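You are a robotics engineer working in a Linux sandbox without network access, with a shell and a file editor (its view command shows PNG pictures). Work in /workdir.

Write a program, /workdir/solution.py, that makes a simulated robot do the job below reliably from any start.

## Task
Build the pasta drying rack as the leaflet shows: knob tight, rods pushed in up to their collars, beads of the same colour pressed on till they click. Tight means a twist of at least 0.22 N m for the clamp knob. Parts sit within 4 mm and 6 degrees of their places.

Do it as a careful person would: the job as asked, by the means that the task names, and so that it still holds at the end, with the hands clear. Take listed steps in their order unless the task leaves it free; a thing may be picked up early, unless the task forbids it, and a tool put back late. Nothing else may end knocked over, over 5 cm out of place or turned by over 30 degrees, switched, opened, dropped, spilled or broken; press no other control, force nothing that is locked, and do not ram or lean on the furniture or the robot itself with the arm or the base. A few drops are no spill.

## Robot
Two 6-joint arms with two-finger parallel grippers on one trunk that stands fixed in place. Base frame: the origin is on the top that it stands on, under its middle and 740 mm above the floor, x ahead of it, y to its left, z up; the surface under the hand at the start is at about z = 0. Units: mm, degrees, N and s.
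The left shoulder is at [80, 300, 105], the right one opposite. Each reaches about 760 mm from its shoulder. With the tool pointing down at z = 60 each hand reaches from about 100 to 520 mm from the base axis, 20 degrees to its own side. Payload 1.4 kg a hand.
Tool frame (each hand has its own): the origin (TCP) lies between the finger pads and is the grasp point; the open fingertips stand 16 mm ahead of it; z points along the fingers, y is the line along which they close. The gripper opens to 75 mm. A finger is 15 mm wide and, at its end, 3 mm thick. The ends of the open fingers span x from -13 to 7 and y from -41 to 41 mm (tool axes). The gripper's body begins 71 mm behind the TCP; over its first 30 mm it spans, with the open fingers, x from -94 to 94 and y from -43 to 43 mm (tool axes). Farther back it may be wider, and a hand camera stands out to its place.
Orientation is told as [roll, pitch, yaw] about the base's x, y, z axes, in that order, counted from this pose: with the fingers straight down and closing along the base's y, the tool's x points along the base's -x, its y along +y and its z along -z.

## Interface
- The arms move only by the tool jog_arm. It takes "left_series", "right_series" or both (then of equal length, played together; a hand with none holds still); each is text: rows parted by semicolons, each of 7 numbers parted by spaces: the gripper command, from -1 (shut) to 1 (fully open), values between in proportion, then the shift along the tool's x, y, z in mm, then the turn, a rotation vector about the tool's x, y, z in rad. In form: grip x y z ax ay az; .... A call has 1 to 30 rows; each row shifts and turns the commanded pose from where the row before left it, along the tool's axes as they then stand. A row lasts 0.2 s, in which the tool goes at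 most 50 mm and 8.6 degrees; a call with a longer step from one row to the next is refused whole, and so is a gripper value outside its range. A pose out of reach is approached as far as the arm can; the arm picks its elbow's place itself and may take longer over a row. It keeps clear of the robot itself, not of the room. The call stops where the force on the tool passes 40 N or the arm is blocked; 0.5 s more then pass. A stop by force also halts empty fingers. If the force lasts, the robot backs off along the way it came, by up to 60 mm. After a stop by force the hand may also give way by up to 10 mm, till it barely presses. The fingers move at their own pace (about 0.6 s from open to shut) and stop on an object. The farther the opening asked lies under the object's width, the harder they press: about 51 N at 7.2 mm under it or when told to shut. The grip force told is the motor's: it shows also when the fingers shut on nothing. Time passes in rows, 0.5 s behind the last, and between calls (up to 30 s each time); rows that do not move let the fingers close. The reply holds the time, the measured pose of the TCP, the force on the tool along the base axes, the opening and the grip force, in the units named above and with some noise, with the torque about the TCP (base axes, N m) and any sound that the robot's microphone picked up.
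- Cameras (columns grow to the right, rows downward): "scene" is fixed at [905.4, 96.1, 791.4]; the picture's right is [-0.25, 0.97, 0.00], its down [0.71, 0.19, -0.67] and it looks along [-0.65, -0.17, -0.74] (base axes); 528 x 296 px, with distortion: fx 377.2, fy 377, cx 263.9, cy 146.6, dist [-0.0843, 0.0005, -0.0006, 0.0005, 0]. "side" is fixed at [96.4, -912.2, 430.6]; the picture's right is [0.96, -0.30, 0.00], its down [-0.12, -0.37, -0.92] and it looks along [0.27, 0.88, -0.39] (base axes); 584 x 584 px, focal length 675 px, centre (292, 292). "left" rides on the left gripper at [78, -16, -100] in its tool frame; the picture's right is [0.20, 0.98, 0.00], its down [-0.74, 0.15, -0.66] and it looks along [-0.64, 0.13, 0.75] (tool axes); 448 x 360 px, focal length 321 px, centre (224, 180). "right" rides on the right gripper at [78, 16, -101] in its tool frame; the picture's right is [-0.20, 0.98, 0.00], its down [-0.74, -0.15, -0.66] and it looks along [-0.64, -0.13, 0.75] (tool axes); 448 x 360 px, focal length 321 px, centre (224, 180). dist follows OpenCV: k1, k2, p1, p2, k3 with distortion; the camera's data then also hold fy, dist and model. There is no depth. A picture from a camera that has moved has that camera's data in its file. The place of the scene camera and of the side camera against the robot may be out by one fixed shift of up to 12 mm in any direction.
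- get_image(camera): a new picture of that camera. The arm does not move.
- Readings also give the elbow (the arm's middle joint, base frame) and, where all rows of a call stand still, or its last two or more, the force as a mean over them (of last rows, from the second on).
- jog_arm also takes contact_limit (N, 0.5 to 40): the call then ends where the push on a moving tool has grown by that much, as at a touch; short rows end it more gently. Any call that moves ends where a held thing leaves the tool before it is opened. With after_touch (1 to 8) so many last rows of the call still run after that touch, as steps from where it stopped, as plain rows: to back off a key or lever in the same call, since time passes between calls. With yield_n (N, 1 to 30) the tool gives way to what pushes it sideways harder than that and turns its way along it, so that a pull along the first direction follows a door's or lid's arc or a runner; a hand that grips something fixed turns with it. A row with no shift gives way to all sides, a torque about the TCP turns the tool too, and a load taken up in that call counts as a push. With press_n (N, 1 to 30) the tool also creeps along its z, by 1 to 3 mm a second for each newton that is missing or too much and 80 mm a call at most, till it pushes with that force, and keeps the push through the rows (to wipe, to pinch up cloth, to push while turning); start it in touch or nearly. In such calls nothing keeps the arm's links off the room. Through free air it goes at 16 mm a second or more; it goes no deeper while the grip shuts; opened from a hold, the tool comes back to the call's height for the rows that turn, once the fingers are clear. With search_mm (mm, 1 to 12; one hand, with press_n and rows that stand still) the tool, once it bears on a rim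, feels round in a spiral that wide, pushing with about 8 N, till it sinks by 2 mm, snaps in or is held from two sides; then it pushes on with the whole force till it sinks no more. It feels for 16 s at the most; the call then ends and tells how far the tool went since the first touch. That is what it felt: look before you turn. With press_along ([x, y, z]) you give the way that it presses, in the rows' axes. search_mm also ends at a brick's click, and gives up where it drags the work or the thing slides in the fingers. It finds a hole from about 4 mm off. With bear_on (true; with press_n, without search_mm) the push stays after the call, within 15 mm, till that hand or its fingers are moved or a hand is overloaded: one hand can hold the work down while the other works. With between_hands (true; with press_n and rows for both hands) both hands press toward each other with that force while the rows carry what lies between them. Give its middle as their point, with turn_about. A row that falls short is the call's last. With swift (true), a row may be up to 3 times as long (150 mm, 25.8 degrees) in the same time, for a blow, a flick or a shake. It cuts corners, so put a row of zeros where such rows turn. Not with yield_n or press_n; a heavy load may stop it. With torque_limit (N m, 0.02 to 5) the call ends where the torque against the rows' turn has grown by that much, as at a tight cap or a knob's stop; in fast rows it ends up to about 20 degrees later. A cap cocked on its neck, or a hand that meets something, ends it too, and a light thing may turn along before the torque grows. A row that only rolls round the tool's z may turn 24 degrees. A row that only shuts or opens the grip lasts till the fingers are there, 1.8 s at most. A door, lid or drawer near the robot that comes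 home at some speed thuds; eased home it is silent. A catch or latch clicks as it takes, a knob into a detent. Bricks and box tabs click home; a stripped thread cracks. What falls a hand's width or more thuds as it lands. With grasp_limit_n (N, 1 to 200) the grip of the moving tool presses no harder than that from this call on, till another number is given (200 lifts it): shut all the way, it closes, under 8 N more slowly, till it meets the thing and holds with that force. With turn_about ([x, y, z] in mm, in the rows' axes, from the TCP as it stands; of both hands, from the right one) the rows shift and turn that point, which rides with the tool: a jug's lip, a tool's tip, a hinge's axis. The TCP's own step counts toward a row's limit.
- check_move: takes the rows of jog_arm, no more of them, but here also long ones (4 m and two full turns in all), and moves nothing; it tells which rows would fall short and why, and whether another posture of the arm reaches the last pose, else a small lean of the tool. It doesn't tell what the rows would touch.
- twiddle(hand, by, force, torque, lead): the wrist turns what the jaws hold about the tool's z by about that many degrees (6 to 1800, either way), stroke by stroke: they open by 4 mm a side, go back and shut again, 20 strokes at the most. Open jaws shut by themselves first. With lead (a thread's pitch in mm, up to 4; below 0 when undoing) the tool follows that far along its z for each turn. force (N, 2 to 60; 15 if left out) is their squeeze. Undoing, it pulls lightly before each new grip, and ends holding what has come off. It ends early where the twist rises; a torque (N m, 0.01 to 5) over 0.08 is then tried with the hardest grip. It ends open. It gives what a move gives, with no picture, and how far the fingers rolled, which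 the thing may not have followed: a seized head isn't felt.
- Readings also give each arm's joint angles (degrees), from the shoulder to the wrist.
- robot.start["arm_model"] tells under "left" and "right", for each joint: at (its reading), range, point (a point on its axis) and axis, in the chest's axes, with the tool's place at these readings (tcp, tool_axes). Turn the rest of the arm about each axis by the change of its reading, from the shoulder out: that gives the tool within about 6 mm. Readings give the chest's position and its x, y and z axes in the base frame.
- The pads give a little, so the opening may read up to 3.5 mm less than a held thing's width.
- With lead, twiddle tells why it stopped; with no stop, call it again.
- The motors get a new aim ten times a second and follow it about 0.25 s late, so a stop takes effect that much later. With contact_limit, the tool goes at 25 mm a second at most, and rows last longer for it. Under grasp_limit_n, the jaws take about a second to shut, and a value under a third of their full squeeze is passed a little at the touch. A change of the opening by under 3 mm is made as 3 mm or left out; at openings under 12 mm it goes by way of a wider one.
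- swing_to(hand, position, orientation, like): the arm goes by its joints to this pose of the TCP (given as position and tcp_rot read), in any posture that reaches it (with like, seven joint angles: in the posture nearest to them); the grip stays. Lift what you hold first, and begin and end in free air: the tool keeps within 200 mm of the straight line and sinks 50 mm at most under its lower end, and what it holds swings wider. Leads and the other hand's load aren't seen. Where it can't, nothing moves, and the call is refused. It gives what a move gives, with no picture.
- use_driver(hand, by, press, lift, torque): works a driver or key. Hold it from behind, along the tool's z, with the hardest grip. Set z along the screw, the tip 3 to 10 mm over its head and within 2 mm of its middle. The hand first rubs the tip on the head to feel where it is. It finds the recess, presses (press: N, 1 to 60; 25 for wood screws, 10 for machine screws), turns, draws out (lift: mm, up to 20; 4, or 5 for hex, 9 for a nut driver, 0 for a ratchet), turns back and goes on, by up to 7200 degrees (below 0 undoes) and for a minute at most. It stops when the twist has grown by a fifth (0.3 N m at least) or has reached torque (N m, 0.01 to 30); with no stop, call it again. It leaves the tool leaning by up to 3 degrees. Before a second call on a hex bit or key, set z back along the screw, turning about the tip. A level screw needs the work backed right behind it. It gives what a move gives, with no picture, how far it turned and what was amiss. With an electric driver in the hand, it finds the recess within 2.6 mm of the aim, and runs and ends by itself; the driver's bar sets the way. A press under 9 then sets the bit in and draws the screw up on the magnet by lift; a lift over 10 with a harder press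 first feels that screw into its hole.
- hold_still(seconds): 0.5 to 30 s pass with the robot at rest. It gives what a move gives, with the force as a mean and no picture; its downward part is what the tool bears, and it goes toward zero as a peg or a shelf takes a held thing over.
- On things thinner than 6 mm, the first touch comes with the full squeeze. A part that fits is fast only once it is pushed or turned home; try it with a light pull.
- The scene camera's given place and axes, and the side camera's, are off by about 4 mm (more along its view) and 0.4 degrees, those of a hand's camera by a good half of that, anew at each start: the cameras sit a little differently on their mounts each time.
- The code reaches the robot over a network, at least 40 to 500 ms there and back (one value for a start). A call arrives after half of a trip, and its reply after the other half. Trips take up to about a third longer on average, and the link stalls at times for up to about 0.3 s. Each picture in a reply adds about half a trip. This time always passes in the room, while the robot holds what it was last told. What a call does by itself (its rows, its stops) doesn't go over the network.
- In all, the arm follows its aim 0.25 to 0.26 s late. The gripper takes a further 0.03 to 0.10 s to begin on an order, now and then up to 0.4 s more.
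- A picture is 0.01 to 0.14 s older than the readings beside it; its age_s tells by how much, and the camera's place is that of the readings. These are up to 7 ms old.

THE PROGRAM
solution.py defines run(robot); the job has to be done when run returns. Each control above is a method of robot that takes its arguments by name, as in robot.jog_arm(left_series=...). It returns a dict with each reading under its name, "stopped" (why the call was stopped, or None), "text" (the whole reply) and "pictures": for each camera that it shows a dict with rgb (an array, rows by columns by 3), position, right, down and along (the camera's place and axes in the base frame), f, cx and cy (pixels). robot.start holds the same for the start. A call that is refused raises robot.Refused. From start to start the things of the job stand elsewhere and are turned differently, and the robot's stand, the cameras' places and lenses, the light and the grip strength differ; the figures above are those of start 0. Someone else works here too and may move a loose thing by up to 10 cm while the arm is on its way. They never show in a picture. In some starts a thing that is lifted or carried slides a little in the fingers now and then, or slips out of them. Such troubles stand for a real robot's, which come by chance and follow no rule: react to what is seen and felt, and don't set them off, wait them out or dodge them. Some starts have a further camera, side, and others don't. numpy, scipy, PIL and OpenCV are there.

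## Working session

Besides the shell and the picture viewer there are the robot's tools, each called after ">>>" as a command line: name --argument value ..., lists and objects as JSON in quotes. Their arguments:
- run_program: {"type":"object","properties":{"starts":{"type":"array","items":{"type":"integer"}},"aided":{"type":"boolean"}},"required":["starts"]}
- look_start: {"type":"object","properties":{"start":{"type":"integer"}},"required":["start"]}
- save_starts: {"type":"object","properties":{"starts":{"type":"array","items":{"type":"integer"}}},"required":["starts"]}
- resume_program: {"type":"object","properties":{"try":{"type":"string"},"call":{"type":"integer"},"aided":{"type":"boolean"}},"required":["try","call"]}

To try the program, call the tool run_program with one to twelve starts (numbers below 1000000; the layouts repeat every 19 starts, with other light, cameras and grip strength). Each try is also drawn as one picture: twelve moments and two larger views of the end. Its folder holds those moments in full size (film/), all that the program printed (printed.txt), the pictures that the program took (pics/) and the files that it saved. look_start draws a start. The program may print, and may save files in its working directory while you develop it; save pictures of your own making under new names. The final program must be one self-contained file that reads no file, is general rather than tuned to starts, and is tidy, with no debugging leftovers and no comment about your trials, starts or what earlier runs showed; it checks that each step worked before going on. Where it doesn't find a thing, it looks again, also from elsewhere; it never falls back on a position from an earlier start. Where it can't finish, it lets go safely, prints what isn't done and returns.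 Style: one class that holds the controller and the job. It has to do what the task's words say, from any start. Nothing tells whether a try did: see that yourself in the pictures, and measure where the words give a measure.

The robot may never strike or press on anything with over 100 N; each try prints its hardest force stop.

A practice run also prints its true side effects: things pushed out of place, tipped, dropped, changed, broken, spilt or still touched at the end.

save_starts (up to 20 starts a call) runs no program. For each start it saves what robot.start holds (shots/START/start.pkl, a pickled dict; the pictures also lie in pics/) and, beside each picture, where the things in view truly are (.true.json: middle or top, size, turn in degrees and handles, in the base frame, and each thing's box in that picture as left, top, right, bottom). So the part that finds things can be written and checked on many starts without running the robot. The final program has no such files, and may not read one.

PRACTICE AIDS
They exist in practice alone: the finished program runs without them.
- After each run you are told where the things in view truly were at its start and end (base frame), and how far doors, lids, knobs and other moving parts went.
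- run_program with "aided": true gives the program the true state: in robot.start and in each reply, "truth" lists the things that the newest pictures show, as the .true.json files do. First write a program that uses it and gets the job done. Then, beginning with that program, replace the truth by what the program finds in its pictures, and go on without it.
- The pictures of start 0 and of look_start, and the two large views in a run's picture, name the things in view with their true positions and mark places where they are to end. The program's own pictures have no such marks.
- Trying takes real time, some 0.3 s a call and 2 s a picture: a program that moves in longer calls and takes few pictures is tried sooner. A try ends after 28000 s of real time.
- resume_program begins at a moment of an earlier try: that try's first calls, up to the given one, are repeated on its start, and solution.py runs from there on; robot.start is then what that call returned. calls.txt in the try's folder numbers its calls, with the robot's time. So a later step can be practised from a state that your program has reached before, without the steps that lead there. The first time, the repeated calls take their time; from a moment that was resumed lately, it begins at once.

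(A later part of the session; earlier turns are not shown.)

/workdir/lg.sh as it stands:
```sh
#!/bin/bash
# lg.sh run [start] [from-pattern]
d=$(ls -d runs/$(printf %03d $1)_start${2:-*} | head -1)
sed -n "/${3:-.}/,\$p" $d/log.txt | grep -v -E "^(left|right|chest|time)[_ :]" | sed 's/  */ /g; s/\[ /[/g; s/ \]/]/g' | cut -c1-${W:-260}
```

```bash
cd /workdir && cat src/j_job.py src/z_run.py
```

```text
    # ------------------------------------------------------------ the job

    def rack_trouble(self, base, hands, limit):
        """How awkward the rest of the job is with the base at a pose, if one of the hands fits the beam; infinite over the limit."""
        obstacles = [(self.things[name].shape, self.place(name)) for name in ("leaflet", "mast") if self.known(name)]
        post = base @ SEATS["post"].local
        beam, total = post @ SEATS["beam"].local, 0
        parents = {"red rod": beam, "red bead": beam @ SEATS["red rod"].local, "blue rod": beam,
                   "blue bead": beam @ SEATS["blue rod"].local, "beam": post}
        for name, parent in parents.items():
            kind, least = kind_of(name), limit - total
            for (rank, grasp), hand in product(enumerate(kind.grasps), hands if name == "beam" else kind.hands):
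                least = min(least, 0.7 * rank + self.best_seat(hand, name, grasp, least - 0.7 * rank, parent, obstacles)[0])
            total += least
            if total >= limit - 1e-6:
                return np.inf
        return total

    def slide_way(self, goal):
        """Poses of the base, from where it is to a goal, along which it touches nothing; or None."""
        start, shape = self.place("base"), self.things["base"].shape
        others = self.solids(["base", *self.fitted])

        def room(T):
            return min(gap_between((shape, shifted(T, -2 * Z)), body, 10) for body in others)

        least = min(room(start), 6) - 0.5
        for corner in (blend(start, goal, 0.5), pose(goal[:3, 3], start[:3, :3]), pose(start[:3, 3], goal[:3, :3])):
            way = paced([start, corner, goal], 15)
            if room(goal) > 7 and all(room(T) > least for T in way):
                return way
        return None

    def best_base_way(self):
        """The way to a place where both hands can work on the rack; empty if the base is well enough where it is."""
        start, hands = self.place("base"), {hand for hand, _ in self.takes_of("beam")} or HANDS
        if np.isfinite(self.rack_trouble(start, hands, GOOD_RACK)):
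            return []
        goals = [flat(x, y, 0, yaw) for x, y, yaw in grid(range(230, 400, 20), range(-90, 31, 20), range(-10, 26, 7))]
        best = (3 * GOOD_RACK, [])
        for effort, i in sorted((size_of(offset(start, goal)) @ (0.03, 0.05), i) for i, goal in enumerate(goals)):
            if effort + EASIEST_RACK > best[0]:
                break
            way = self.slide_way(goals[i])
            if way:
                best = min(best, (effort + self.rack_trouble(goals[i], hands, best[0] - effort), way),
                           key=lambda choice: choice[0])
        return best[1]

    def drag_base(self, way):
        """Takes the post and slides the base along as much of a way as one grasp allows."""
        kind, post, best = kind_of("post"), self.things["post"].local, (0, 0, None, None)
        for hand, same, (rank, grasp) in product(HANDS, kind.sames, enumerate(kind.grasps)):
            obstacles, cost, count = self.obstacles(hand, ["post", "base", OTHER[hand]]), 0, 0
            if self.trouble(hand, [self.place("post") @ same @ grasp @ pose(-APPROACH * Z)], obstacles, 60) < 8:
                for T in way:
                    cost = max(cost, strain(self.arms[hand], T @ post @ same @ grasp)
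                               + self.trouble(hand, [T @ post @ same @ grasp], obstacles, 60))
                    if cost > 8:
                        break
                    count += 1
            best = max(best, (count, -cost - rank, hand, same @ grasp), key=lambda choice: choice[:2])
        count, _, hand, grasp = best
        need(count, "no hand can move the base")
        self.grip(hand, "post", grasp)
        held = inv(self.place("base")) @ self.place(hand)
        for first in range(0, count, 4):
            part = way[first:min(first + 4, count)]
            step = part[-1][:3, 3] - (self.place(hand) @ inv(held))[:3, 3]
            force = DRAG_FORCE * unit(step * (1, 1, 0)) * min(np.linalg.norm(step) / 20, 1) * (first + 4 < count)
            self.drive({hand: self.commands(hand, [T @ held for T in part], 8, force, point=inv(held)[:3, 3])})
        T = self.place(hand) @ inv(held)
        self.put_lying("base", flat(*T[:2, 3], 0, yaw_of(T)), 4, 3)
        self.release(hand)
        self.see_or_lose(hand, "post")

    def place_base(self):
        """Slides the base, where that is needed, till its length points away from the robot and there is room round it."""
        for _ in range(4):
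            self.locate("base")
            if abs(wrap(yaw_of(self.place("base")) - 10)) > 90:
                self.put_lying("base", self.place("base") @ flat(0, 0, 0, 180), 2, 1)
            way = self.best_base_way()
            if not way or (size_of(offset(way[0], way[-1])) < (15, 6)).all():
                return
            self.drag_base(way)

    def fit_beam(self):
        if "beam" not in self.fitted and "beam" not in self.holdings():
            self.locate("beam")
            self.place_base()
        self.fit("beam")

    def start_knob(self):
        """Sets the knob on the stud."""
        if "knob" not in self.fitted:
            hand, local = self.insert("knob")
            self.move(hand, self.tool_at("knob", local, KNOB_TRAVEL), 5, -SEATS["knob"].force * Z)
            self.release(hand, KNOB_TRAVEL)

    def knob_tool(self, yaw):
        return flat(*self.place("knob")[:3, 3], yaw) @ kind_of("knob").grasps[0]

    def knob_stroke(self):
        """The hand with the widest stroke on the knob, and the stroke's compass directions, clockwise."""
        strokes = []
        for hand, arm in self.arms.items():
            obstacles = self.obstacles(hand, [OTHER[hand], "post", "disc", "knob"])
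            yaws = bearing(arm, self.place("knob")[:3, 3]) + np.arange(55, -56, -10)
            free = [self.trouble(hand, [self.knob_tool(yaw)], obstacles, 50) < 3 for yaw in yaws]
            strokes += [(hand, [yaw for yaw, _ in run]) for good, run in groupby(zip(yaws, free), lambda entry: entry[1]) if good]
        need(strokes, "no hand can turn the knob")
        return max(strokes, key=lambda stroke: len(stroke[1]))

    def twist_on_knob(self, hand, reply):
        lever = (self.place(hand) - self.place("knob"))[:3, 3] / 1000
        return reply[hand + "_moment"][2] + np.cross(lever, self.arms[hand].force)[2]

    def swivel(self, hand, yaw, pace=45.0, force=(0, 0, 0), **options):
        """Turns the tool about the knob's axis to a compass direction."""
        turns = yaw + np.linspace(wrap(heading_of(self.place(hand)) - yaw), 0, 12)
        return self.drive({hand: self.commands(hand, [self.knob_tool(turn) for turn in turns], pace, force)}, **options)

    def wring(self, hand, yaws):
        """Turns the knob on in small steps, through one stroke at the most. Tells whether it is tight."""
        for yaw in np.arange(yaws[0] - 4, yaws[-1], -4):
            reply = self.move(hand, self.knob_tool(yaw), 20, -5 * Z)
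            if self.twist_on_knob(hand, reply) > TIGHT and self.twist_on_knob(hand, self.pause(hand, 3)) > TIGHT:
                return True
        return False

    def tighten_knob(self):
        """Turns the knob down stroke by stroke, and from the first resistance on in small steps till it is tight."""
        self.renew_rack()
        hand, yaws = self.knob_stroke()
        knob, middle, snug, tight = self.things["knob"], np.mean(yaws), False, False
        self.make_room(hand)
        self.set_gap(hand, 48)
        need(self.travel(hand, self.knob_tool(middle) @ pose(-40 * Z)), "there is no way to the knob")
        for stroke in range(45):
            if stroke % 4 == 0 or snug:
                self.loosen("knob", doubt((0, 0, 0.7), 0))
                self.see_or_lose(hand, "knob")
            self.weigh(hand)
            if stroke == 0:
                self.move(hand, self.knob_tool(middle), 10)
            self.swivel(hand, yaws[0])
            self.settle(hand, self.knob_tool(yaws[0]), within=1.5, tries=1)
            self.set_gap(hand, 0)
            need(abs(self.arms[hand].gap - kind_of("knob").widths[0]) < 3, "the jaws missed the knob")
            if snug:
                tight = self.wring(hand, yaws)
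            else:
                snug = not self.swivel(hand, yaws[-1], 40, -3 * Z * (stroke < 5), torque_limit=0.3)["done"]
            sunk = wrap(yaws[0] - heading_of(self.place(hand))) / 360 * KNOB_PITCH
            knob.local = shifted(knob.local, -min(sunk, max(self.short_of_seat("knob"), 0)) * Z)
            if snug or stroke < 5:
                self.move(hand, self.place(hand))
            self.set_gap(hand, 48)
            if tight:
                break
        self.swivel(hand, middle)
        self.move(hand, self.place(hand) @ pose(-40 * Z), 10)
        need(tight, "the knob does not get tight")
        need(self.is_home("knob"), "the knob is stuck above the disc")

    def press_bead(self, name, rod):
        """Presses the bead and its rod together, one in each hand, till it clicks."""
        way, tools = self.place(rod)[:3, 1], {hand: self.place(hand) for hand in HANDS}
        points = {"left": self.things[name].local[:3, 3], "right": np.zeros(3)}
        clicked = False
        for force in (3, 7, *range(11, SEATS[name].force + 1, 3)):
            reply = self.drive({hand: self.commands(hand, [tools[hand]], 5, sign * force * way, point=points[hand])
                                for hand, sign in (("left", -1), ("right", 1))})
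            clicked = any(sound in str(reply.get("heard")) for sound in ("click", "snap"))
            if clicked or not reply["done"] or max(size_of(offset(tools[hand], self.place(hand)))[0] for hand in HANDS) > 18:
                break
        self.drive({hand: self.commands(hand, [tools[hand]], 8) for hand in HANDS})
        need(clicked, f"the {name} did not click")

    def fit_bead(self, name):
        rod = SEATS[name].parent
        if name not in self.fitted:
            hand, local = self.bring(name)
            steady = self.take_hold(rod, STEADYING)
            self.enter(hand, name, local)
            self.press_bead(name, rod)
            self.release(hand)
            self.push_home(*steady)

    def put_down(self):
        """Lays down whatever the hands still hold; it then has to be looked for anew."""
        for name in self.holdings():
            self.lay_anew(name, list(product(HANDS, kind_of(name).holds)))
            self.things[name].lost = True

    def give_up(self):
        self.recover()
        self.put_down()

    def attempt(self, step, *arguments):
        """Tries a step several times, from other sides and in tighter postures. Tells whether it has worked."""
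        for count, self.swerve in enumerate((0, 0, 20, -20, 35, -35, 10, -10)):
            self.guard = SELF_GUARDS[count > 1]
            try:
                if count:
                    self.recover()
                if count in (3, 6):
                    self.put_down()
                step(*arguments)
                return True
            except (RuntimeError, self.robot.Refused) as error:
                print("Trouble:", error)
        return False

    def build(self):
        rods, beads = ([f"{colour} {kind}" for colour in COLOURS] for kind in ("rod", "bead"))
        steps = [("finding the parts", self.survey), ("post", self.fit, "post"), ("beam", self.fit_beam),
                 ("disc", self.fit, "disc"), ("knob", self.start_knob), ("tightening the knob", self.tighten_knob),
                 *((rod, self.fit, rod) for rod in rods), *((bead, self.fit_bead, bead) for bead in beads),
                 *((f"last check of the {rod}", self.fit, rod) for rod in rods)]
        while steps and self.attempt(*steps[0][1:]):
            del steps[0]
        if steps:
            print("Not done:", ", ".join(step[0] for step in steps))
            self.attempt(self.give_up)
        for hand in HANDS:
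            self.attempt(self.park, hand)


def run(robot):
    RackBuilder(robot).build()
```

```bash
cd /workdir && W=260 ./lg.sh 36 92 "STEP fit_bead_yellow" | head -150
```

```text
=== STEP fit_bead_yellow bead t1064 cpu217 01:22:33
 LAY ANEW yellow bead
#567 t1073 r 16r d[-47.1 -160.4 19.5] at[245.5 -338.7 209.3] dq[-0.1 -0.3 -0.2 0.2 0.4 0.4] F[1.4 0.5 0.6] M[0.0, -0.05, 0.03] g38.7 
#568 t1074 l 1r d[0. -0. 0.1] at[305.2 63. 202.] dq[0.4 1.1 -2.4 1.4 -0.7 0.1] F[-0.7 0.5 -0.3] M[0.03, -0.02, 0.03] g39.5 
#569 t1079 l 11r d[-59.2 98.6 -118.] at[246. 161.5 84.] dq[0. 0.6 -1.6 1.3 -0.1 -0.2] F[-1.2 0. -0.4] M[-0.03, 0.02, 0.01] g39.5 
#570 t1079 PIC left
 yellow bead True m0.59 n96 d[-0.3 -0.8 0.8] [0. 0. 0.5] -> [247.4 158.9 26.1] y177.2 t0.0
#571 t1081 l 6r d[2.4 -3.1 -27.1] at[248.2 158.7 57.1] dq[0.5 0.4 -0.7 0.7 -0.6 0.5] F[0.5 -1.2 0.3] M[0.02, 0.0, 0.03] g39.5 
#572 t1081 PIC left
 yellow bead True m0.46 n97 d[0. 0.1 0.6] [0. 0. -0.7] -> [247.4 158.9 26.1] y177.0 t0.0
#573 t1082 l 5r d[0.6 -1.4 -18.6] at[249. 158. 38.4] dq[0.7 0.1 -0.5 0.9 -0.5 0.4] F[0.2 0.3 1.7] M[-0.01, -0.03, 0.01] g39.5 
#574 t1083 l 1r d[-1.9 2.6 -1.6] at[247.2 160.6 36.8] dq[1. -0.4 -0.9 1.3 -0.4 0.8] F[0.2 -1.6 -0.2] M[0.02, 0.0, -0.01] g39.5 
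#575 t1084 l 1r d[-0.5 -1. 1.] at[246.7 159.6 37.8] dq[1.1 -0.3 -1.4 1.2 -0.5 0.8] F[0.5 0.1 -1.6] M[0.01, -0.04, 0.03] g39.5 
#576 t1085 l 1r d[0. -0.1 0.] at[246.7 159.6 37.8] dq[1. -0.2 -1.4 1.3 -0.6 0.8] F[0. 0.6 -0.5] M[0.05, -0.01, -0.04] g19.5 
#577 t1087 l 6r d[-0.6 -1.1 29.4] at[246.1 158.4 67.2] dq[0.7 -0.3 -1.4 1.4 -0.7 0.6] F[0.8 0. -0.4] M[-0.02, 0.0, 0.04] g19.5 
#578 t1087 PIC left
 yellow bead False m0.43 n64 d[-0.2 1.4 -0.2] [6.8 0.1 0.1] -> [246.2 158.2 55.8] y177.1 t0.2
#580 t1097 l 39r d[70. 39.9 -3.9] at[316.3 198.7 63.6] dq[0.9 -0.3 -0.7 1.1 -0.5 1.4] F[-1.6 -0.4 -1.2] M[0.01, 0.0, -0.03] g19.5 
#581 t1097 PIC left
 yellow bead True m0.55 n66 d[0.3 -0.2 2.1] [3.1 -0.2 -0.1] -> [317.7 199.9 53.4] y-0.6 t1.4
#582 t1100 l 5r d[-0.2 -5.4 -22.7] at[317.3 193.4 41.3] dq[1.3 -0.5 -0.2 1. -0.3 1.1] F[-0.8 0.2 0.9] M[0.04, 0.0, 0.03] g19.5 
#583 t1102 l 5r d[-1.1 -0.1 -5.] at[316.2 193.3 36.3] dq[1.3 -0.3 0. 0.8 0.2 0.9] F[0.2 0.2 1.1] M[0.02, 0.04, -0.04] g19.5 
#584 t1102 l 1r d[-0. -0.2 0.1] at[316.2 193.1 36.4] dq[1.2 -0.4 -0.3 0.9 -0.1 1.1] F[0.2 0. 0.5] M[0.04, 0.04, -0.05] g19.5 
#585 t1103 l 1r d[-0. -0. 0.] at[316.2 193.1 36.4] dq[1.2 -0.4 -0.3 0.9 -0.1 1.1] F[0.9 0.8 0.] M[-0.01, 0.01, 0.0] g39.5 
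#586 t1105 l 7r d[-2.3 0.9 44.] at[313.9 194. 80.4] dq[0.9 -0.3 -1.3 1.5 -0.4 0.9] F[-0.3 -0.7 -2.2] M[-0.01, 0.0, 0.0] g39.5 
#587 t1105 PIC left
 yellow bead True m0.68 n96 d[2.6 -0.1 0.1] [0.1 -0. -0.8] -> [317.1 194.9 26.] y-0.6 t0.0
 LAID yellow bead [317.1 194.9 26.] y-0.6 t0.0 cpu 10
#588 t1107 l 1r d[-0.2 0.3 0.2] at[314.3 194.5 80.7] dq[1. -0.2 -1.3 1.6 -0.4 0.9] F[-0.1 0. -0.8] M[0.01, 0.02, -0.01] g39.5 
#589 t1113 l 27r d[2.8 28.7 -0.8] at[317. 223.3 79.9] dq[1. -0. -1.1 0.8 -0.3 0.2] F[-0.4 -0.8 0.5] M[0.02, -0.02, 0.03] g39.5 
#590 t1113 PIC left
 yellow bead True m0.79 n62 d[-0.3 1.3 -0.7] [0. 0. 1.5] -> [316.9 195.5 25.7] y0.1 t0.0
#591 t1115 l 6r d[-1.7 -15.8 -25.7] at[316. 207. 54.7] dq[1.3 0.1 -0.4 0.4 0.2 1.2] F[-1.4 0.6 0.3] M[-0.02, 0.04, -0.01] g39.5 
#592 t1115 PIC left
 yellow bead True m0.78 n63 d[-0.5 0.2 -0.3] [0. 0. 1.] -> [316.8 195.7 25.6] y0.5 t0.0
#593 t1117 l 5r d[-0.9 -7.3 -17.5] at[316.2 199.5 37.] dq[0.9 -0.2 -0.1 0.4 0.1 0.8] F[-0.6 0.8 0.9] M[-0.03, 0.03, -0.01] g39.5 
#594 t1118 l 1r d[-0.5 0.1 -1.8] at[315.7 199.6 35.2] dq[0.7 -0.2 -0.6 0.9 -0. 0.7] F[0.8 1.5 1.8] M[-0.04, -0.02, -0.01] g19.8 
#595 t1119 l 6r d[-1. -0.9 28.5] at[314.7 198.7 63.7] dq[0.7 -0.4 -1. 1.2 0.2 0.6] F[0. -0.3 -1.3] M[-0.05, -0.02, -0.01] g19.8 
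#596 t1119 PIC left
 yellow bead True m0.81 n31 d[-0. -1.4 -1.1] [-0.2 0. -0.1] -> [315.5 194.5 53.8] y0.3 t0.1
#597 t1122 l 8r d[-94.8 -106.1 87.9] at[220.8 93. 151.9] dq[0.9 0.3 -2.2 1.4 -0. 0.8] F[0.9 0.3 -2.5] M[-0.03, -0.03, -0.09] g19.8 
#598 t1124 r 1r d[-0. -0. 0.1] at[245.2 -339.9 210.1] dq[0.2 -0.3 0. 0.1 0.4 0.4] F[1.1 -0.4 -0.6] M[0.0, -0.03, 0.02] g38.7 
#599 t1128 r 16r d[-39.3 157.6 -15.7] at[205.9 -182.3 194.4] dq[0.7 -0.1 0.1 -0.4 0.2 0.] F[1.1 1.5 1.2] M[-0.04, -0.04, -0.03] g38.7 
#600 t1128 PIC right
 base True m0.92 n55 d[0.6 -1. -0.6] [-0.5 0.5 0.2] -> [257.4 -76. -0.] y-0.7 t0.4
 post True m0.78 n70 d[0.5 0.5 -0.] [-0.2 0.2 0.6] -> [257.7 -75.9 8.] y-0.7 t0.5
 beam True m0.66 n267 d[0.2 1. -0.7] [0.1 0.1 -0.] -> [258.7 -74.8 150.7] y-0.8 t0.5
 yellow rod True m0.75 n233 d[0.4 -2.6 0.6] [1.2 0.1 0.4] -> [216.9 -76.2 151.2] y-0.4 t1.0
 yellow bead True m0.58 n57 d[-0.2 -2.1 -2.7] [-1. -0. -0.] -> [220.2 86.7 140.2] y-1.0 t0.1
#601 t1132 r 7r d[6.5 13.8 -29.9] at[213.2 -166.3 165.3] dq[0.7 -0.2 0.3 -0.6 0.4 0.4] F[-0.8 -0.8 0.8] M[-0.06, 0.02, -0.01] g38.7 
#602 t1132 PIC right
 base True m0.94 n75 d[-0.1 -0.3 -0.2] [-0.3 0.1 -0.2] -> [257.9 -75.4 -0.] y-0.6 t0.4
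 post True m0.83 n70 d[0.1 0.2 -0.] [-0.1 0. 0.5] -> [258.1 -75.3 8.] y-0.6 t0.4
 beam True m0.69 n183 d[0. 0.5 -0.3] [0.2 -0. -0.2] -> [259. -74.5 150.8] y-0.8 t0.4
 yellow rod True m0.82 n209 d[0.1 -1.1 0.4] [0.1 0. -0.1] -> [217.2 -76.1 151.3] y-0.5 t1.2
#603 t1134 r 5r d[1.1 8.6 -14.7] at[214.9 -156.3 151.1] dq[0.4 0. 0.4 -0.6 0.7 0.1] F[0.2 -0.8 1.1] M[0.01, 0.0, 0.01] g38.7 
#604 t1135 r 1r d[1.3 -0. -0.7] at[216.2 -156.3 150.4] dq[0.2 0. 0.2 -0.4 0.6 0.1] F[1.5 0.2 1.1] M[0.03, 0.08, -0.01] g38.7 
#605 t1136 r 1r d[-0.2 -0.4 -1.2] at[216. -156.6 149.2] dq[0.4 0. 0. -0.4 0.6 0.3] F[0.2 1.1 0.2] M[0.0, 0.01, -0.01] g8.6 
#606 t1136 PIC right
 base True m0.95 n83 d[0. 0. 0.4] [-0.2 0.1 -0.] -> [258. -75.3 -0.] y-0.6 t0.6
 post True m0.81 n76 d[0.1 0.2 0.] [-0.1 -0. 0.8] -> [258.1 -75.2 8.] y-0.4 t0.6
 beam True m0.77 n184 d[-0.1 -0. -0.2] [0.2 0. -0.2] -> [259.1 -74.3 150.8] y-0.9 t0.5
 yellow rod True m0.89 n69 d[-0.8 -1.4 -0.3] [0.4 -0. 0.5] -> [217.7 -76.5 151.3] y-0.5 t1.0
#607 t1136 PIC left
 base True m0.74 n176 d[-1.4 -0.5 0.1] [-0. 0.1 -0.2] -> [257.5 -75.6 -0.] y-0.6 t0.6
 post True m0.59 n47 d[-0.2 -0. 0.] [0.1 -0.3 0.6] -> [257.6 -75.5 8.] y-0.3 t0.5
 yellow rod True m0.87 n30 d[0. -0. 0.] [0. 0. -0.] -> [217.4 -76.6 151.3] y-0.5 t1.0
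 yellow bead True m0.76 n28 d[0.2 0.1 0.2] [-0.6 -0. -0.] -> [220.9 87.3 140.2] y-1.0 t0.1
#608 t1139 l 7r d[-4.5 -21.6 12.4] at[216.5 71.7 164.1] dq[0.8 0.8 -1.9 1.4 -0. 0.5] F[-0.4 1.6 -1.] M[0.01, 0.0, -0.04] g19.8 
#609 t1139 PIC right
 base True m0.96 n83 d[0. 0. 0.2] [-0.2 0.1 -0.] -> [257.5 -75.5 0.] y-0.6 t0.6
 post True m0.85 n74 d[0.1 0.2 0.] [-0.1 0. 0.7] -> [257.7 -75.4 8.] y-0.1 t0.6
 beam True m0.78 n183 d[-0.1 0. -0.1] [0.2 -0. -0.1] -> [258.8 -74.4 150.7] y-0.9 t0.6
 yellow rod True m0.88 n69 d[-0.3 -0.3 -0.] [-0. -0. 0.1] -> [217.4 -76.7 151.2] y-0.5 t1.0
#610 t1139 PIC left
 base True m0.77 n180 d[-0.3 -0.3 0.3] [-0.1 -0. -0.2] -> [257.5 -75.7 0.] y-0.7 t0.6
 post True m0.62 n27 d[-0.3 0. 0.] [0.1 -0.3 0.2] -> [257.6 -75.6 8.] y0.0 t0.5
 beam True m0.86 n49 d[0.3 -0.2 0.5] [-0. -0.1 0.1] -> [258.7 -74.7 150.9] y-0.9 t0.5
 yellow rod True m0.78 n62 d[0.1 0. 0.] [-0. 0. -0.1] -> [217.4 -76.7 151.2] y-0.5 t1.0
 yellow bead True m0.76 n30 d[0.2 2.1 1.8] [0.4 -0.1 0.1] -> [216.6 66.8 151.8] y-0.4 t1.2
#611 t1142 l 5r d[-0.9 -7.1 -1.3] at[215.8 65.5 162.1] dq[0.6 0.8 -2. 1.2 -0.4 0.4] F[0. 1.3 -1.5] M[0.04, 0.02, -0.01] g19.8 
#612 t1143 l 3r d[-0.3 -1. -0.] at[215.6 64.5 162.] dq[0.6 0.7 -1.9 1. -0.5 0.5] F[1.1 -0.6 -0.4] M[0.04, -0.03, 0.04] g19.8 
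#613 t1144 l 3r d[0.5 -0. -0.8] at[216.1 64.5 161.2] dq[0.4 1. -2.1 1.1 -0.5 0.6] F[-1.1 0.6 -0.9] M[0.02, 0.0, -0.01] g19.8 
#614 t1147 l 8r d[-1.6 -4.2 -2.] at[214.5 60.3 159.2] dq[0.8 0.9 -2.2 -0.9 -1.4 0.5] F[0.6 3.3 0.] M[-0.02, 0.01, -0.01] g19.8 
 ADV yellow bead 10 False aside [0. 0. 0.] from [-1.2 17.1 -3.] to [-2.1 13.7 -5.5]
#615 t1149 l 7r d[1.1 8.9 1.4] at[215.6 69.2 160.6] dq[0.4 0.1 -1.1 0.7 -0.6 0.1] F[0.5 -1. 1.2] M[0.02, 0.02, 0.02] g19.8 
#616 t1149 PIC right
 base True m0.96 n82 d[-0.1 0.1 0.1] [-0.2 0.1 0.] -> [257.5 -75.6 0.1] y-0.6 t0.6
 post True m0.82 n74 d[0. 0.1 0.] [-0. 0. 0.5] -> [257.6 -75.5 8.1] y0.2 t0.6
 beam True m0.77 n183 d[-0.2 -0. -0.2] [0.2 -0.1 0.] -> [258.8 -74.5 150.8] y-0.8 t0.5
 yellow rod True m0.88 n69 d[-0.2 -0.2 -0.] [-0. -0. 0.] -> [217.2 -76.9 151.1] y-0.5 t1.0
#617 t1149 PIC left
 base True m0.80 n180 d[-0.3 -0.1 0.3] [-0.1 0.1 -0.2] -> [257.5 -75.7 0.1] y-0.7 t0.6
 post True m0.67 n28 d[-0.2 0. 0.] [0.1 -0.3 0.1] -> [257.5 -75.6 8.1] y0.2 t0.5
 beam True m0.80 n39 d[0.4 -0.3 0.2] [-0. -0. 0.] -> [258.7 -74.7 150.8] y-0.8 t0.5
 yellow rod True m0.77 n71 d[0.4 0.1 0.] [-0. 0. -0.2] -> [217.4 -76.9 151.1] y-0.6 t1.0
 yellow bead True m0.65 n29 d[-0. 0.1 0.1] [-0.2 0. -0.] -> [215.6 64.5 148.6] y-0.2 t2.1
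#618 t1151 l 5r d[3.3 -7. 3.6] at[219.1 63.1 163.9] dq[0.7 0.4 -1.3 0.7 -0.5 0.2] F[-1.7 2.6 -3.6] M[0.0, 0.0, 0.02] g19.8 
#619 t1152 l 2r d[-2.7 0.7 -0.3] at[216.4 63.7 163.6] dq[0.7 0.5 -1.3 0.8 -0.3 0.4] F[1.9 -1.2 1.5] M[0.02, 0.01, -0.04] g19.8 
#620 t1154 l 4r d[-1.3 -2.4 -1.5] at[215.1 61.3 162.1] dq[0.7 1.1 -2.2 0.9 -0.2 0.2] F[0.1 1.5 -0.4] M[-0.09, 0.0, -0.02] g19.8 
#622 t1166 l 58r d[-1.8 -3.4 -1.] at[213.3 57.9 161.1] dq[0.4 0.6 -1.6 -0.2 -0.5 0.4] F[0.6 -1.5 0.2] M[0.01, -0.01, 0.02] g19.8 
 RUB yellow bead 1.5 from [-2.1 14.2 -1.9] to [-7.1 11.9 -1.5]
#623 t1168 l 6r d[-2.4 -2.5 -2.5] at[211. 55.5 158.6] dq[0.7 1. -2.1 -0.4 -1.2 0.4] F[-0.8 2.6 -0.4] M[0.04, 0.05, 0.01] g19.8 
 ADV yellow bead 10 False aside [-7.1 0. -1.5] from [-7.1 11.9 -1.5] to [-7.3 10.6 -3.4]
#624 t1170 l 5r d[-1.8 10.9 -1.5] at[209.1 66.4 157.1] dq[0. 0.2 -1.4 0.8 -0.8 -0.4] F[0.2 -1.4 1.7] M[0.04, 0.01, 0.0] g19.8 
#625 t1170 PIC right
 base True m0.96 n85 d[-0.6 0.4 0.2] [-0.1 0.1 0.1] -> [256.9 -75.3 0.1] y-0.5 t0.6
 post True m0.83 n72 d[-0.3 -0.1 0.] [0.2 0.3 0.3] -> [257. -75.5 8.1] y0.5 t0.6
 beam True m0.79 n183 d[-0.5 -1.6 -0.] [0.7 -0.1 -0.4] -> [258.3 -75.9 150.8] y-1.0 t0.7
 yellow rod True m0.84 n69 d[0.1 -0.2 -0.] [0.2 -0. -0.1] -> [217. -79.1 149.8] y-1.0 t0.6
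#626 t1170 PIC left
 base True m0.79 n184 d[0.2 0.3 0.5] [-0.5 -0. -0.3] -> [257. -75.8 0.1] y-0.6 t0.5
 beam True m0.93 n28 d[0.3 -1. 0.6] [0.1 0.2 -0.4] -> [258.5 -75.9 151.] y-1.1 t0.7
 yellow rod True m0.76 n72 d[0.5 0.1 1.] [0.5 0. -0.2] -> [217.3 -79. 150.2] y-1.1 t0.7
 yellow bead True m0.75 n28 d[0.1 0. 0.1] [-0.1 -0. -0.] -> [208.8 61.2 144.6] y-1.1 t1.4
#627 t1172 l 6r d[10.1 -4. 5.6] at[219.3 63. 161.8] dq[0.3 0.6 -1.6 0.9 -0.5 0.3] F[-2. 1.5 -0.9] M[0.01, -0.02, 0.06] g19.8 
#628 t1174 l 4r d[-1.1 -3.9 -0.6] at[218.2 59.1 161.2] dq[0.7 0.6 -1.6 0.4 -0.2 0.6] F[-1. 2.3 -1.] M[-0.03, 0.02, -0.03] g19.8 
#630 t1187 l 58r d[-3.3 -2.3 -0.8] at[214.9 56.8 160.3] dq[0.4 0.8 -2. -0.3 -0.4 0.1] F[0.5 -0.4 0.9] M[0.06, 0.01, -0.03] g19.8 
 RUB yellow bead 1.5 from [-0.5 13.8 -1.] to [-6.3 11.3 -1.9]
#631 t1188 l 6r d[-2.6 -1.6 -1.3] at[212.3 55.3 159.1] dq[0.6 1.4 -2.5 -0.1 -1.3 0.4] F[-0.7 2.5 -1.2] M[-0.04, 0.0, -0.03] g19.8 
 ADV yellow bead 10 False aside [-6.3 0. -1.9] from [-6.3 11.3 -1.9] to [-7.3 10.6 -2.9]
#632 t1190 l 5r d[0.9 10.9 -0.6] at[213.2 66.2 158.5] dq[0.3 0.2 -1.3 0.7 -0.7 -0.1] F[1.5 -1.4 1.] M[0.02, -0.04, 0.03] g19.8 
#633 t1190 PIC right
 base True m0.94 n85 d[0.1 0.3 0.2] [-0.3 0.1 0.2] -> [257.1 -75.4 0.2] y-0.5 t0.6
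 post True m0.81 n72 d[-0.1 0.3 0.] [0.1 0.3 0.3] -> [257.1 -75.5 8.2] y0.6 t0.6
 beam True m0.77 n180 d[0.3 0.2 -0.] [0.2 0.2 0.2] -> [259.2 -75.2 151.] y-0.8 t0.9
 yellow rod True m0.84 n70 d[0.2 -0.3 0.1] [0.2 -0. -0.1] -> [218.2 -79.5 149.8] y-1.3 t0.5
#634 t1190 PIC left
 base True m0.79 n182 d[-0.1 -0.2 0.3] [-0.2 -0.2 -0.4] -> [257.2 -75.5 0.2] y-0.6 t0.7
 post True m0.76 n25 d[0.3 0.2 0.] [0. -0.2 0.2] -> [257.3 -75.6 8.2] y0.4 t0.7
 beam True m0.89 n34 d[0.4 -0.5 0.2] [-0. 0. -0.] -> [259.2 -75.3 151.] y-0.9 t0.9
 yellow rod True m0.80 n88 d[-0.3 1. 2.5] [1.2 -0. -0.] -> [218.2 -78.7 152.1] y-1.3 t1.6
 yellow bead True m0.73 n29 d[0.2 1.5 1.4] [-0.1 -0.1 0.2] -> [213.1 61. 146.3] y-1.1 t0.8
#635 t1195 l 6r d[6.8 -3. 10.6] at[220. 63.8 168.5] dq[0.5 1.4 -2.7 1.6 -0.1 -0.1] F[-1.4 0.7 -0.4] M[-0.01, 0.01, 0.0] g19.8 
#636 t1197 l 5r d[-3.3 -4.4 -1.8] at[216.8 59.4 166.7] dq[0.6 1.1 -2.1 1. 0. 0.4] F[-0.5 2.1 -0.5] M[0.01, 0.03, -0.01] g19.8 
#638 t1210 l 58r d[-4.1 -2.7 -2.5] at[212.7 56.7 164.2] dq[0.4 0.9 -1.9 -0.3 -0.3 0.1] F[-0.1 0.2 -0.4] M[0.01, 0.03, -0.02] g19.8 
 RUB yellow bead 1.5 from [-2.9 14.2 0.] to [-8.4 11.2 -2.7]
#639 t1211 l 6r d[-3.8 -1.6 -2.6] at[208.8 55. 161.6] dq[0.9 1.4 -2.2 -0.2 -0.7 0.4] F[1. 0.1 1.5] M[0.02, 0.05, 0.02] g19.8 
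 ADV yellow bead 10 False aside [-8.4 0. -2.7] from [-8.4 11.2 -2.7] to [-10.1 10.2 -4.8]
#640 t1213 l 5r d[-1. 11.9 -2.5] at[207.8 66.9 159.2] dq[0.2 0.5 -1.7 0.9 -0.5 -0.1] F[0. -1.9 1.7] M[0.04, -0.01, 0.0] g19.8 
#641 t1213 PIC right
 base True m0.96 n85 d[-0.4 0.5 0.2] [-0.1 -0.1 0.1] -> [256.8 -75.1 0.2] y-0.5 t0.7
 post True m0.80 n71 d[-0.2 0.3 -0.] [-0. 0.1 0.3] -> [256.8 -75. 8.2] y0.6 t0.6
 beam True m0.78 n183 d[-0.4 -0.5 -0.1] [0.4 -0.2 -0.1] -> [258.3 -75. 151.] y-0.9 t0.8
 yellow rod True m0.89 n69 d[-0.3 -1.2 -0.5] [-0.2 -0. 0.2] -> [217.1 -79.7 151.1] y-1.2 t1.4
#642 t1213 PIC left
 base True m0.80 n185 d[0.4 -0.5 0.3] [-0.3 0.1 -0.3] -> [257. -75.3 0.3] y-0.7 t0.6
 yellow rod True m0.76 n69 d[0.2 0.1 0.4] [0.2 0. -0.1] -> [217.3 -79.8 151.3] y-1.2 t1.5
 yellow bead True m0.85 n28 d[0.1 0.2 0.2] [-0.2 0. -0.] -> [207.5 62.1 147.] y-1.6 t2.5
#643 t1216 l 6r d[7.7 -4.3 4.5] at[215.6 63.3 163.1] dq[0.4 1.1 -2.3 1.1 -0.4 0.3] F[-1.2 0.6 -1.1] M[-0.01, -0.01, 0.02] g19.8 
```

```bash
cd /workdir && cat src/f_move.py src/d_arm.py
```

```text
    # ------------------------------------------------------------ planning

    def aim(self, hand, T, near=None):
        """The joint readings at which the tool truly is at T, or None where that is out of reach."""
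        arm = self.arms[hand]
        q = solve_joints(arm, shifted(T, -arm.shift), near)
        q = None if q is None else q - joint_errors(arm, q)
        return q if joint_room(arm, q) > 1.5 and q[2] > 12 else None

    def bodies(self, hand, q, gap=None):
        """The arm's foot and links and its gripper in a posture."""
        arm = self.arms[hand]
        T, _, _, links = chain(arm, q + joint_errors(arm, q))
        gripper = hand_shape(round(arm.gap if gap is None else gap))
        return [(shape, shifted(place, arm.shift)) for shape, place in (*zip(arm.links, links), (gripper, T))]

    def carried(self, name, hand):
        parent = self.things[name].parent
        return parent == hand or parent in self.things and self.carried(parent, hand)

    def obstacles(self, hand, but=()):
        """All that an arm must keep clear of, but for the named things; of an arm that is named the foot stays."""
        bodies = self.solids([*but, *(name for name in self.things if self.carried(name, hand))])
        return bodies + self.bodies(OTHER[hand], self.arms[OTHER[hand]].q)[:1 if OTHER[hand] in but else None]

    def load(self, hand, T):
        """What the hand holds, with the tool at T."""
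        held = self.arms[hand].held
        return [(self.things[held].shape, T @ self.things[held].local)] if held else []

    def clearance(self, hand, q, obstacles, limit, gap=None, load=True):
        """The least distance, up to the limit, of the arm and its load from the obstacles, the table and itself."""
        bodies = self.bodies(hand, q, gap)
        moving = bodies[-1:] + (self.load(hand, bodies[-1][1]) if load else [])
        T, _, _, links = chain(self.arms[hand], q)
        for own in zip(self.arms[hand].links[:2], links):
            limit = gap_between((bodies[-1][0], T), own, limit + self.guard) - self.guard
        for body in moving:
            limit = min(limit, apply(body[1], body[0].cloud)[:, 2].min())
        for body, own in product(moving[1:], bodies[:2]):
            limit = gap_between(body, own, limit)
        for body, obstacle in product(moving + bodies[1:-1], obstacles):
            guard = min(body[0].guard, obstacle[0].guard)
            limit = gap_between(body, obstacle, limit + guard) - guard
        return limit

    def trouble(self, hand, poses, obstacles, gap):
        """How awkward it is to take the tool through the poses: 0 with room all round, infinite if it can't be."""
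        arm, postures = self.arms[hand], [None]
        for T in poses:
            postures.append(self.aim(hand, T, postures[-1]))
            if postures[-1] is None:
                return np.inf
        room = min(joint_room(arm, q) for q in postures[1:])
        clear = min(self.clearance(hand, q, obstacles, 8, gap, False) for q in postures[1:])
        return np.inf if clear < 0.5 else max(12 - room, 0) ** 2 / 10 + (8 - clear) ** 2 / 5

    def route(self, hand, goal, margin):
        """Postures by which the arm gets to the goal posture clear of everything, or None."""
        arm, obstacles = self.arms[hand], self.obstacles(hand)
        ends = [self.clearance(hand, q, obstacles, margin) - 1.5 for q in (arm.q, goal)]
        if ends[1] < -5:
            return None
        nodes = [arm.q, goal, (arm.q + goal) / 2]
        nodes += [q - (0, lift, 0, 0, 0, 0) for q in nodes for lift in (7, 15, 28)]
        nodes += [nodes[self.random.integers(len(nodes))] + self.random.normal(size=6) * (22, 14, 14, 18, 12, 30)
                  - (0, 12, 0, 0, 0, 0) for _ in range(70)]
        nodes = nodes[:2] + [q for q in nodes[2:] if joint_room(arm, q) > 4 and 20 < q[2] < 150 and q[1] > -60]
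        scale = np.array([6, 6, 5, 3, 2.5, 2])
        cost = np.linalg.norm((np.array(nodes)[:, None] - nodes) * scale, axis=2) + 40
        free, tried = set(), set()
        while len(tried) < 150:
            lengths, before = dijkstra(cost, indices=0, return_predecessors=True)
            if not np.isfinite(lengths[1]):
                break
            way = [1]
            while way[0]:
                way.insert(0, before[way[0]])
            for a, b in zip(way, way[1:]):
                if (a, b) not in free:
                    tried.add((a, b))
                    if b > 1 and self.clearance(hand, nodes[b], obstacles, margin) < margin:
                        cost[b] = cost[:, b] = np.inf
                        break
                    steps = np.linspace(nodes[a], nodes[b], int(cost[a, b] / 16) + 2)[1:-1]
                    needs = [min(margin, *(ends[i] + 0.12 * np.linalg.norm((q - nodes[i]) * scale) for i in (0, 1)))
                             for q in steps]
                    if any(self.clearance(hand, steps[i], obstacles, margin) < needs[i]
                           for i in self.random.permutation(len(steps))):
                        cost[a, b] = cost[b, a] = np.inf
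                        break
                    free.add((a, b))
            else:
                return [nodes[i] for i in way]
        return None

    # ------------------------------------------------------------ moving

    def drive(self, ways, **options):
        """Leads each hand's command through its poses; the reply also tells whether all were played."""
        count, before = max(map(len, ways.values())), {hand: (self.arms[hand].q, self.aimed(hand)) for hand in ways}
        ways = {hand: [self.arms[hand].command, *poses, *poses[-1:] * (count - len(poses))] for hand, poses in ways.items()}
        for first in range(0, count, 30):
            parts = {hand: poses[first:first + 31] for hand, poses in ways.items()}
            series = {hand + "_series": ";".join(" ".join(f"{value:.5f}" for value in (self.arms[hand].grip, *offset(a, b)))
                                                 for a, b in zip(poses, poses[1:])) for hand, poses in parts.items()}
            reply = self.read(self.robot.jog_arm(**series, **options))
            short = re.search(r"out of reach.*?row (\d+)", reply["text"])
            reply["done"] = not (reply["stopped"] or short)
            for hand, poses in parts.items():
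                self.arms[hand].command = blend(*poses[int(short[1]) - 1:][:2], 0.5) if short else poses[-1]
            if not reply["done"]:
                break
        for hand, (q, aimed) in before.items():
            arm = self.arms[hand]
            if reply["done"]:
                arm.slack = np.where(np.abs(arm.q - q) > 0.08, FRICTION * np.sign(arm.q - q),
                                     np.clip(arm.slack + self.aimed(hand) - aimed, -FRICTION, FRICTION))
            else:
                self.take_stock(hand, reply["stopped"])
        for name, hand in self.holdings().items():
            if self.arms[hand].gap < self.arms[hand].width - 4:
                self.lose_hold(hand, name)
        return reply

    def take_stock(self, hand, stopped):
        """After a call that ended early. A stop sets the command to the tool's pose, and a free tool hangs under it."""
        arm = self.arms[hand]
        arm.push = arm.slack = np.zeros(6)
        if stopped:
            arm.command = arm.reading
        elif np.linalg.norm(arm.force) < FREE_FORCE:
            arm.command = chain(arm, arm.q + arm.sag)[0]
        else:
            arm.push = self.aimed(hand) - arm.q - arm.sag

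    def lose_hold(self, hand, name):
        """A part has left the jaws: it stays in its hole if it was far enough in, and else it has to be found again."""
        seat, self.arms[hand].held = SEATS[name], None
        if name in self.fitted or self.near_seat(name, seat.stays, 4):
            self.leave_in(name, 0 if seat.way[2] else self.short_of_seat(name))
        else:
            self.attach(name, None)
            self.things[name].lost = True
        need(False, f"the {name} slipped out of the fingers")

    def aimed(self, hand):
        """The joint angles that the arm is told to take."""
        arm = self.arms[hand]
        q = solve_joints(arm, arm.command, arm.q)
        return arm.q if q is None else q

    def pause(self, hand, rows=1, **options):
        return self.drive({hand: [self.arms[hand].command] * rows}, **options)

    def weigh(self, hand, share=0.6):
        """Notes how the joints sag under their command; for a tool that hangs free.

        A lead far beyond any sag means that the robot has not taken over all of the rows."""
        arm = self.arms[hand]
        lead = self.aimed(hand) - arm.q - arm.slack - arm.push
        if np.abs(lead).max() > 3.5 and np.linalg.norm(arm.force) < FREE_FORCE:
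            arm.command = chain(arm, arm.q + arm.sag + arm.slack + arm.push)[0]
        else:
            arm.sag = arm.sag + share * (np.clip(lead, -1.2, 1.2) - arm.sag)

    def swing(self, hand, postures):
        """Goes through postures, straight in the joints."""
        arm = self.arms[hand]
        steps = np.vstack([np.linspace(a, b, 12)[:-1] for a, b in zip(postures, postures[1:])] + postures[-1:])
        arm.push = np.zeros(6)
        reply = self.drive({hand: paced([arm.command] + [chain(arm, q)[0] for q in steps[1:]], 30 if arm.held else 45)})
        last = postures[-1] - postures[-2]
        arm.play = np.where(np.abs(last) > 1, np.sign(last), arm.play)
        arm.slack = FRICTION * arm.play
        self.refresh(hand)
        self.weigh(hand)
        return reply["done"]

    def travel(self, hand, T, margin=14.0):
        """Takes the tool to T on a free way."""
        goal = self.aim(hand, T)
        way = None if goal is None else self.route(hand, goal, margin) or self.route(hand, goal, margin / 2)
        return way is not None and self.swing(hand, way)

    def commands(self, hand, poses, pace, force=(0, 0, 0), twist=(0, 0, 0), point=(0, 0, 0)):
        """The commands that take the tool straight through the poses in spite of the joints' friction and sag,
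        and have it end pushing with a force and a twist at a point of the tool."""
        arm = self.arms[hand]
        postures = [arm.q]
        for T in paced([arm.true, *poses], pace):
            q = solve_joints(arm, shifted(T, -arm.shift), postures[-1])
            postures.append(postures[-1] if q is None else q - joint_errors(arm, q))
        slack, push, commands = arm.slack, flex(arm, postures[-1], force, twist, point), [arm.command]
        for before, q, share in zip(postures, postures[1:], np.linspace(0, 1, len(postures))[1:]):
            slack = np.clip(slack + 4 * (q - before), -FRICTION, FRICTION)
            lead = arm.sag + slack + arm.push + share * (push - arm.push)
            command = chain(arm, np.clip(q + lead, arm.limits[0] + 0.3, arm.limits[1] - 0.3))[0]
            count = int(size_of(offset(commands[-1], command))[1] / max(pace / 5, 2)) + 1
            commands += [blend(commands[-1], command, part) for part in np.linspace(0, 1, count + 1)[1:]]
        arm.push = push
        return commands[1:]

    def move(self, hand, T, pace=15.0, force=(0, 0, 0), twist=(0, 0, 0), point=(0, 0, 0), **options):
        """Takes the tool straight to T."""
        return self.drive({hand: self.commands(hand, [T], pace, force, twist, point)}, **options)

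    def settle(self, hand, goal, point=(0, 0, 0), within=1.0, tries=3, free=(0, 0, 0)):
        """Works a free tool on until a point of it is where it would be at the goal.

        A miss along the direction free counts for less."""
        for _ in range(tries):
            self.weigh(hand)
            miss = apply(self.place(hand), point) - apply(goal, point)
            if (np.linalg.norm(miss - 0.7 * (miss @ free) * np.asarray(free)) < within
                    and size_of(offset(self.place(hand), goal))[1] < 1.2 * within):
                return True
            if not self.move(hand, goal, 8)["done"]:
                break
        return False

    def set_gap(self, hand, gap, force=None):
        self.arms[hand].grip = float(np.clip(2 * gap / FULL_GAP - 1, -1, 1))
        return self.pause(hand, **({"grasp_limit_n": force} if force else {}))

    def go_see(self, hand, points, distance, toward=None, lean=10.0, row=115, extra=()):
        """Takes the camera to where it has the points in sight, as near as may be to the wished direction.

        The arm also keeps clear of the extra bodies."""
        arm, points = self.arms[hand], np.atleast_2d(points)
        middle, mount = points.mean(0), self.things[hand + " camera"].local
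        toward = self.swerve + (bearing(arm, middle) if toward is None else toward)
        sight = unit((0, (row - 180) / 321, 1))
        obstacles, failures = self.obstacles(hand), 0
        blockers = [(*body, 0) for body in obstacles if gap_between(body, (POINT, pose(middle)), 12) >= 12]
        choices = sorted(product((0, 12, -12, 25, -25, 45, -45, 70, -70), (0, 10, -10, 20, 32), (1, 1.15, 0.87, 1.35)),
                         key=lambda c: abs(c[0]) + 1.3 * abs(c[1]) + 90 * abs(c[2] - 1))
        for turn, more, scale in choices:
            R = heading(toward + turn, lean + more)
            T = pose(middle - R @ apply(mount, scale * distance * sight), R)
            q = self.aim(hand, T)
            if (q is not None and q[1] > -50 and self.clearance(hand, q, [*obstacles, *extra], 18) >= 18
                    and hidden((T @ mount)[:3, 3], points, blockers).mean() < 0.3):
                if self.travel(hand, T):
                    return True
                failures += 1
                if failures > 3:
                    break
        return False

    def go_home(self, hand, margin, turn=-10):
        goal = self.lookout(hand, turn)
        if np.abs(goal - self.arms[hand].q).max() < 5:
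            return True
        way = self.route(hand, goal, margin)
        return way is not None and self.swing(hand, way)

    def park(self, hand, turn=-10):
        """Takes a hand up and back; the other one makes way for it if need be."""
        for margin in (14, 7, 3):
            if self.go_home(hand, margin, turn) or self.go_home(OTHER[hand], margin) and self.go_home(hand, margin, turn):
                return
        need(False, f"the {hand} hand found no way back")

    def make_room(self, hand, goal=None):
        """Parks the other hand, unless it holds something; it turns away where this one's goal is on its side."""
        other = self.arms[OTHER[hand]]
        if not other.held:
            self.park(OTHER[hand], -95 if goal is not None and goal[1, 3] / other.foot[1] > 0.5 else -10)


# ---------------------------------------------------------------- the arms

OTHER = {"left": "right", "right": "left"}
FULL_GAP = 75.0
SELF_GUARDS = (26.0, 18.5)  # room between a gripper and its own arm: ample, and the least that the robot allows
STIFFNESS = np.radians([80, 80, 80, 10, 10, 10])  # N m for each degree by which a joint trails its command
FRICTION = 0.2  # degrees by which a moving joint trails its command
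LINK_MASSES = (1.4, 1.0, 0.45, 0.4, 0.7)
# Joint errors in degrees, by rows: fixed offset, sag for each N m, backlash, and what is new after each move.
JOINT_ERRORS = np.array([[0, -0.2, 0, 0, 0, 0], [0, 0.05, 0.12, 0.1, 0.1, 0],
                         [-0.12, -0.03, -0.02, -0.02, -0.03, -0.02], [0, 0, 0, 0, 0, 0]])
JOINT_DOUBTS = np.array([[0.8, 0.6, 1.3, 3, 3, 2.5], [0.01, 0.08, 0.15, 0.25, 0.4, 0.01], [0.05] * 6,
                         [0.05, 0.05, 0.06, 0.1, 0.1, 0.1]])


def new_arm(model, chest):
    joints = [i for i, (low, high) in enumerate(model["range"]) if high > low]
    points = np.array(model["point"])[joints] + chest
    tool = pose(np.add(model["tcp"], chest), Rotation.from_matrix(np.array(model["tool_axes"]).T).as_matrix())
    foot = points[0] * (1, 1, 0)
    return SimpleNamespace(
        joints=joints, zero=np.array(model["at"])[joints], limits=np.array(model["range"])[joints].T, points=points,
        axes=unit(np.array(model["axis"])[joints]), tool=tool, foot=foot,
        links=[tube_shape(a, b, radius, ARM_GUARD)
               for a, b, radius in [(foot + 20 * Z, foot + 90 * Z, 48), *zip(points[1:], points[2:], (36, 40, 42))]],
        errors=JOINT_ERRORS.copy(), shift=np.zeros(3), play=np.zeros(6), q=np.array(model["at"])[joints],
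        slack=np.zeros(6), sag=np.zeros(6), push=np.zeros(6), grip=1.0, held=None, width=0.0)


def chain(arm, q):
    """The tool's pose, a point and the axis of each joint, and how each link has moved from the model."""
    T, links = np.eye(4), []
    for point, turn in zip(arm.points, arm.axes * np.radians(q - arm.zero)[:, None]):
        R = rot(turn)
        T = T @ pose(point - R @ point, R)
        links.append(T)
    links = np.array(links)
    points = np.einsum("kij,kj->ki", links[:, :3, :3], arm.points) + links[:, :3, 3]
    return T @ arm.tool, points, np.einsum("kij,kj->ki", links[:, :3, :3], arm.axes), links


def error_factors(arm, q):
    """What the rows of the joint errors are multiplied by in this posture."""
    T, points, axes, _ = chain(arm, q)
    centres = np.vstack([(points[1:3] + points[2:4]) / 2, points[4:], points[5] + 50 * T[:3, 2]])
    weights = np.triu(np.ones((6, 5)), -1) * LINK_MASSES * 9.81e-3
    levers = weights @ centres - weights.sum(1, keepdims=True) * points
    return np.array([np.ones(6), (np.cross(levers, -Z) * axes).sum(1), arm.play, np.ones(6)])


def joint_errors(arm, q):
    return (arm.errors * error_factors(arm, q)).sum(0)


def bearing(arm, point):
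    """The compass direction of a point as seen from the arm's foot."""
    return np.degrees(np.arctan2(point[1] - arm.foot[1], point[0] - arm.foot[0]))


def heading_of(T):
    return yaw_of(T @ pose(R=TOOL_DOWN))


def strain(arm, T):
    """A quick rating of a tool pose: low with level jaws and fingers that point down and away from the arm's foot."""
    if T[2, 2] > 0.3 or abs(T[2, 1]) > 0.8:
        return np.inf
    return 12 * abs(T[2, 1]) + abs(wrap(heading_of(T) - bearing(arm, T[:3, 3]))) / 30


def solve_joints(arm, T, q=None):
    """The joint angles that put the model's tool at T, found from q on; None where there are none."""
    if q is None:
        turn = bearing(arm, apply(T, apply(inv(arm.tool), arm.points[5])))
        roll = wrap(heading_of(T) - turn)
        q = np.array([turn * arm.axes[0, 2], 10, 90, 55, 90, np.clip(roll, -110, 110) * arm.axes[5, 2]])
    for _ in range(30):
        now, points, axes, _ = chain(arm, q)
        miss = np.r_[T[:3, 3] - now[:3, 3], 200 * rotvec(T[:3, :3] @ now[:3, :3].T)]
        if miss @ miss < 1e-3:
            return q
        slopes = np.c_[np.cross(axes, now[:3, 3] - points), 200 * axes]
        step = np.degrees(np.linalg.solve(slopes @ slopes.T + 25 * np.eye(6), slopes @ miss))
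        q = q + step * min(1, 25 / np.abs(step).max())
    return None


def joint_room(arm, q):
    """How many degrees the nearest joint is from its stop."""
    return -np.inf if q is None else min((q - arm.limits[0]).min(), (arm.limits[1] - q).min())


def flex(arm, q, force, twist=(0, 0, 0), point=(0, 0, 0)):
    """By how many degrees the command must lead the joints for the tool to exert a force (N) and a twist (N m)."""
    T, points, axes, _ = chain(arm, q)
    return ((np.cross(apply(T, point) - points, force) / 1000 + twist) * axes).sum(1) / STIFFNESS


def tool_reading(reply, hand):
    turn = Rotation.from_euler("xyz", reply[hand + "_tcp_rot"], degrees=True).as_matrix()
    return pose(reply[hand + "_position"], turn @ TOOL_DOWN)


def paced(poses, pace):
    """Poses along the given ones, at most pace mm apart (a degree counts as 6 mm), starting and ending gently."""
    steps = [offset(a, b) for a, b in zip(poses, poses[1:])]
    marks = np.r_[0, np.cumsum([max(*size_of(step) * (1, 6), 1e-6) for step in steps])]
    count = 1
    while True:
        lengths = np.minimum(np.minimum(np.arange(count) + 1, count - np.arange(count)) / 3, 1)
        if lengths.sum() * pace >= marks[-1]:
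            break
        count += 1
    places = np.interp(np.cumsum(lengths) / lengths.sum() * marks[-1], marks, np.arange(len(poses)))
    starts = np.minimum(places.astype(int), len(steps) - 1)
    return [blend(poses[i], poses[i + 1], place - i) for i, place in zip(starts, places)]
```

```bash
cd /workdir && cat sv.py | head -40; python3 sv.py 36 92 2 2 610 617 626 634; ls runs/036_start92 | head -30
```

```text
# sv.py run start cols scale n1 n2 ... | a:b
from off import *
L=runlog(sys.argv[1],sys.argv[2]); pics=[k[0] for k in L['calls'] if k[1]=='get_image']; ns=[]
for a in sys.argv[5:]:
    if ':' in a: lo,hi=map(int,a.split(':')); ns+=[n for n in pics if lo<=n<=hi]
    else: ns.append(int(a))
mont([overlay(L,n,{} if os.environ.get('RAW') else None,float(sys.argv[4])) for n in ns],'v/a.png',int(sys.argv[3]))
calls.txt
ck_check_blue_rod.pkl
ck_check_green_rod.pkl
ck_check_red_rod.pkl
ck_check_yellow_rod.pkl
ck_fit_bead_blue_bead.pkl
ck_fit_bead_green_bead.pkl
ck_fit_bead_red_bead.pkl
ck_fit_bead_yellow_bead.pkl
ck_fit_beam.pkl
ck_fit_blue_rod.pkl
ck_fit_disc.pkl
ck_fit_green_rod.pkl
ck_fit_post.pkl
ck_fit_red_rod.pkl
ck_fit_yellow_rod.pkl
ck_park_left.pkl
ck_park_right.pkl
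ck_start_knob.pkl
ck_survey.pkl
ck_tighten_knob.pkl
film
film.png
log.pkl
log.txt
pics
printed.txt
solution.py
```

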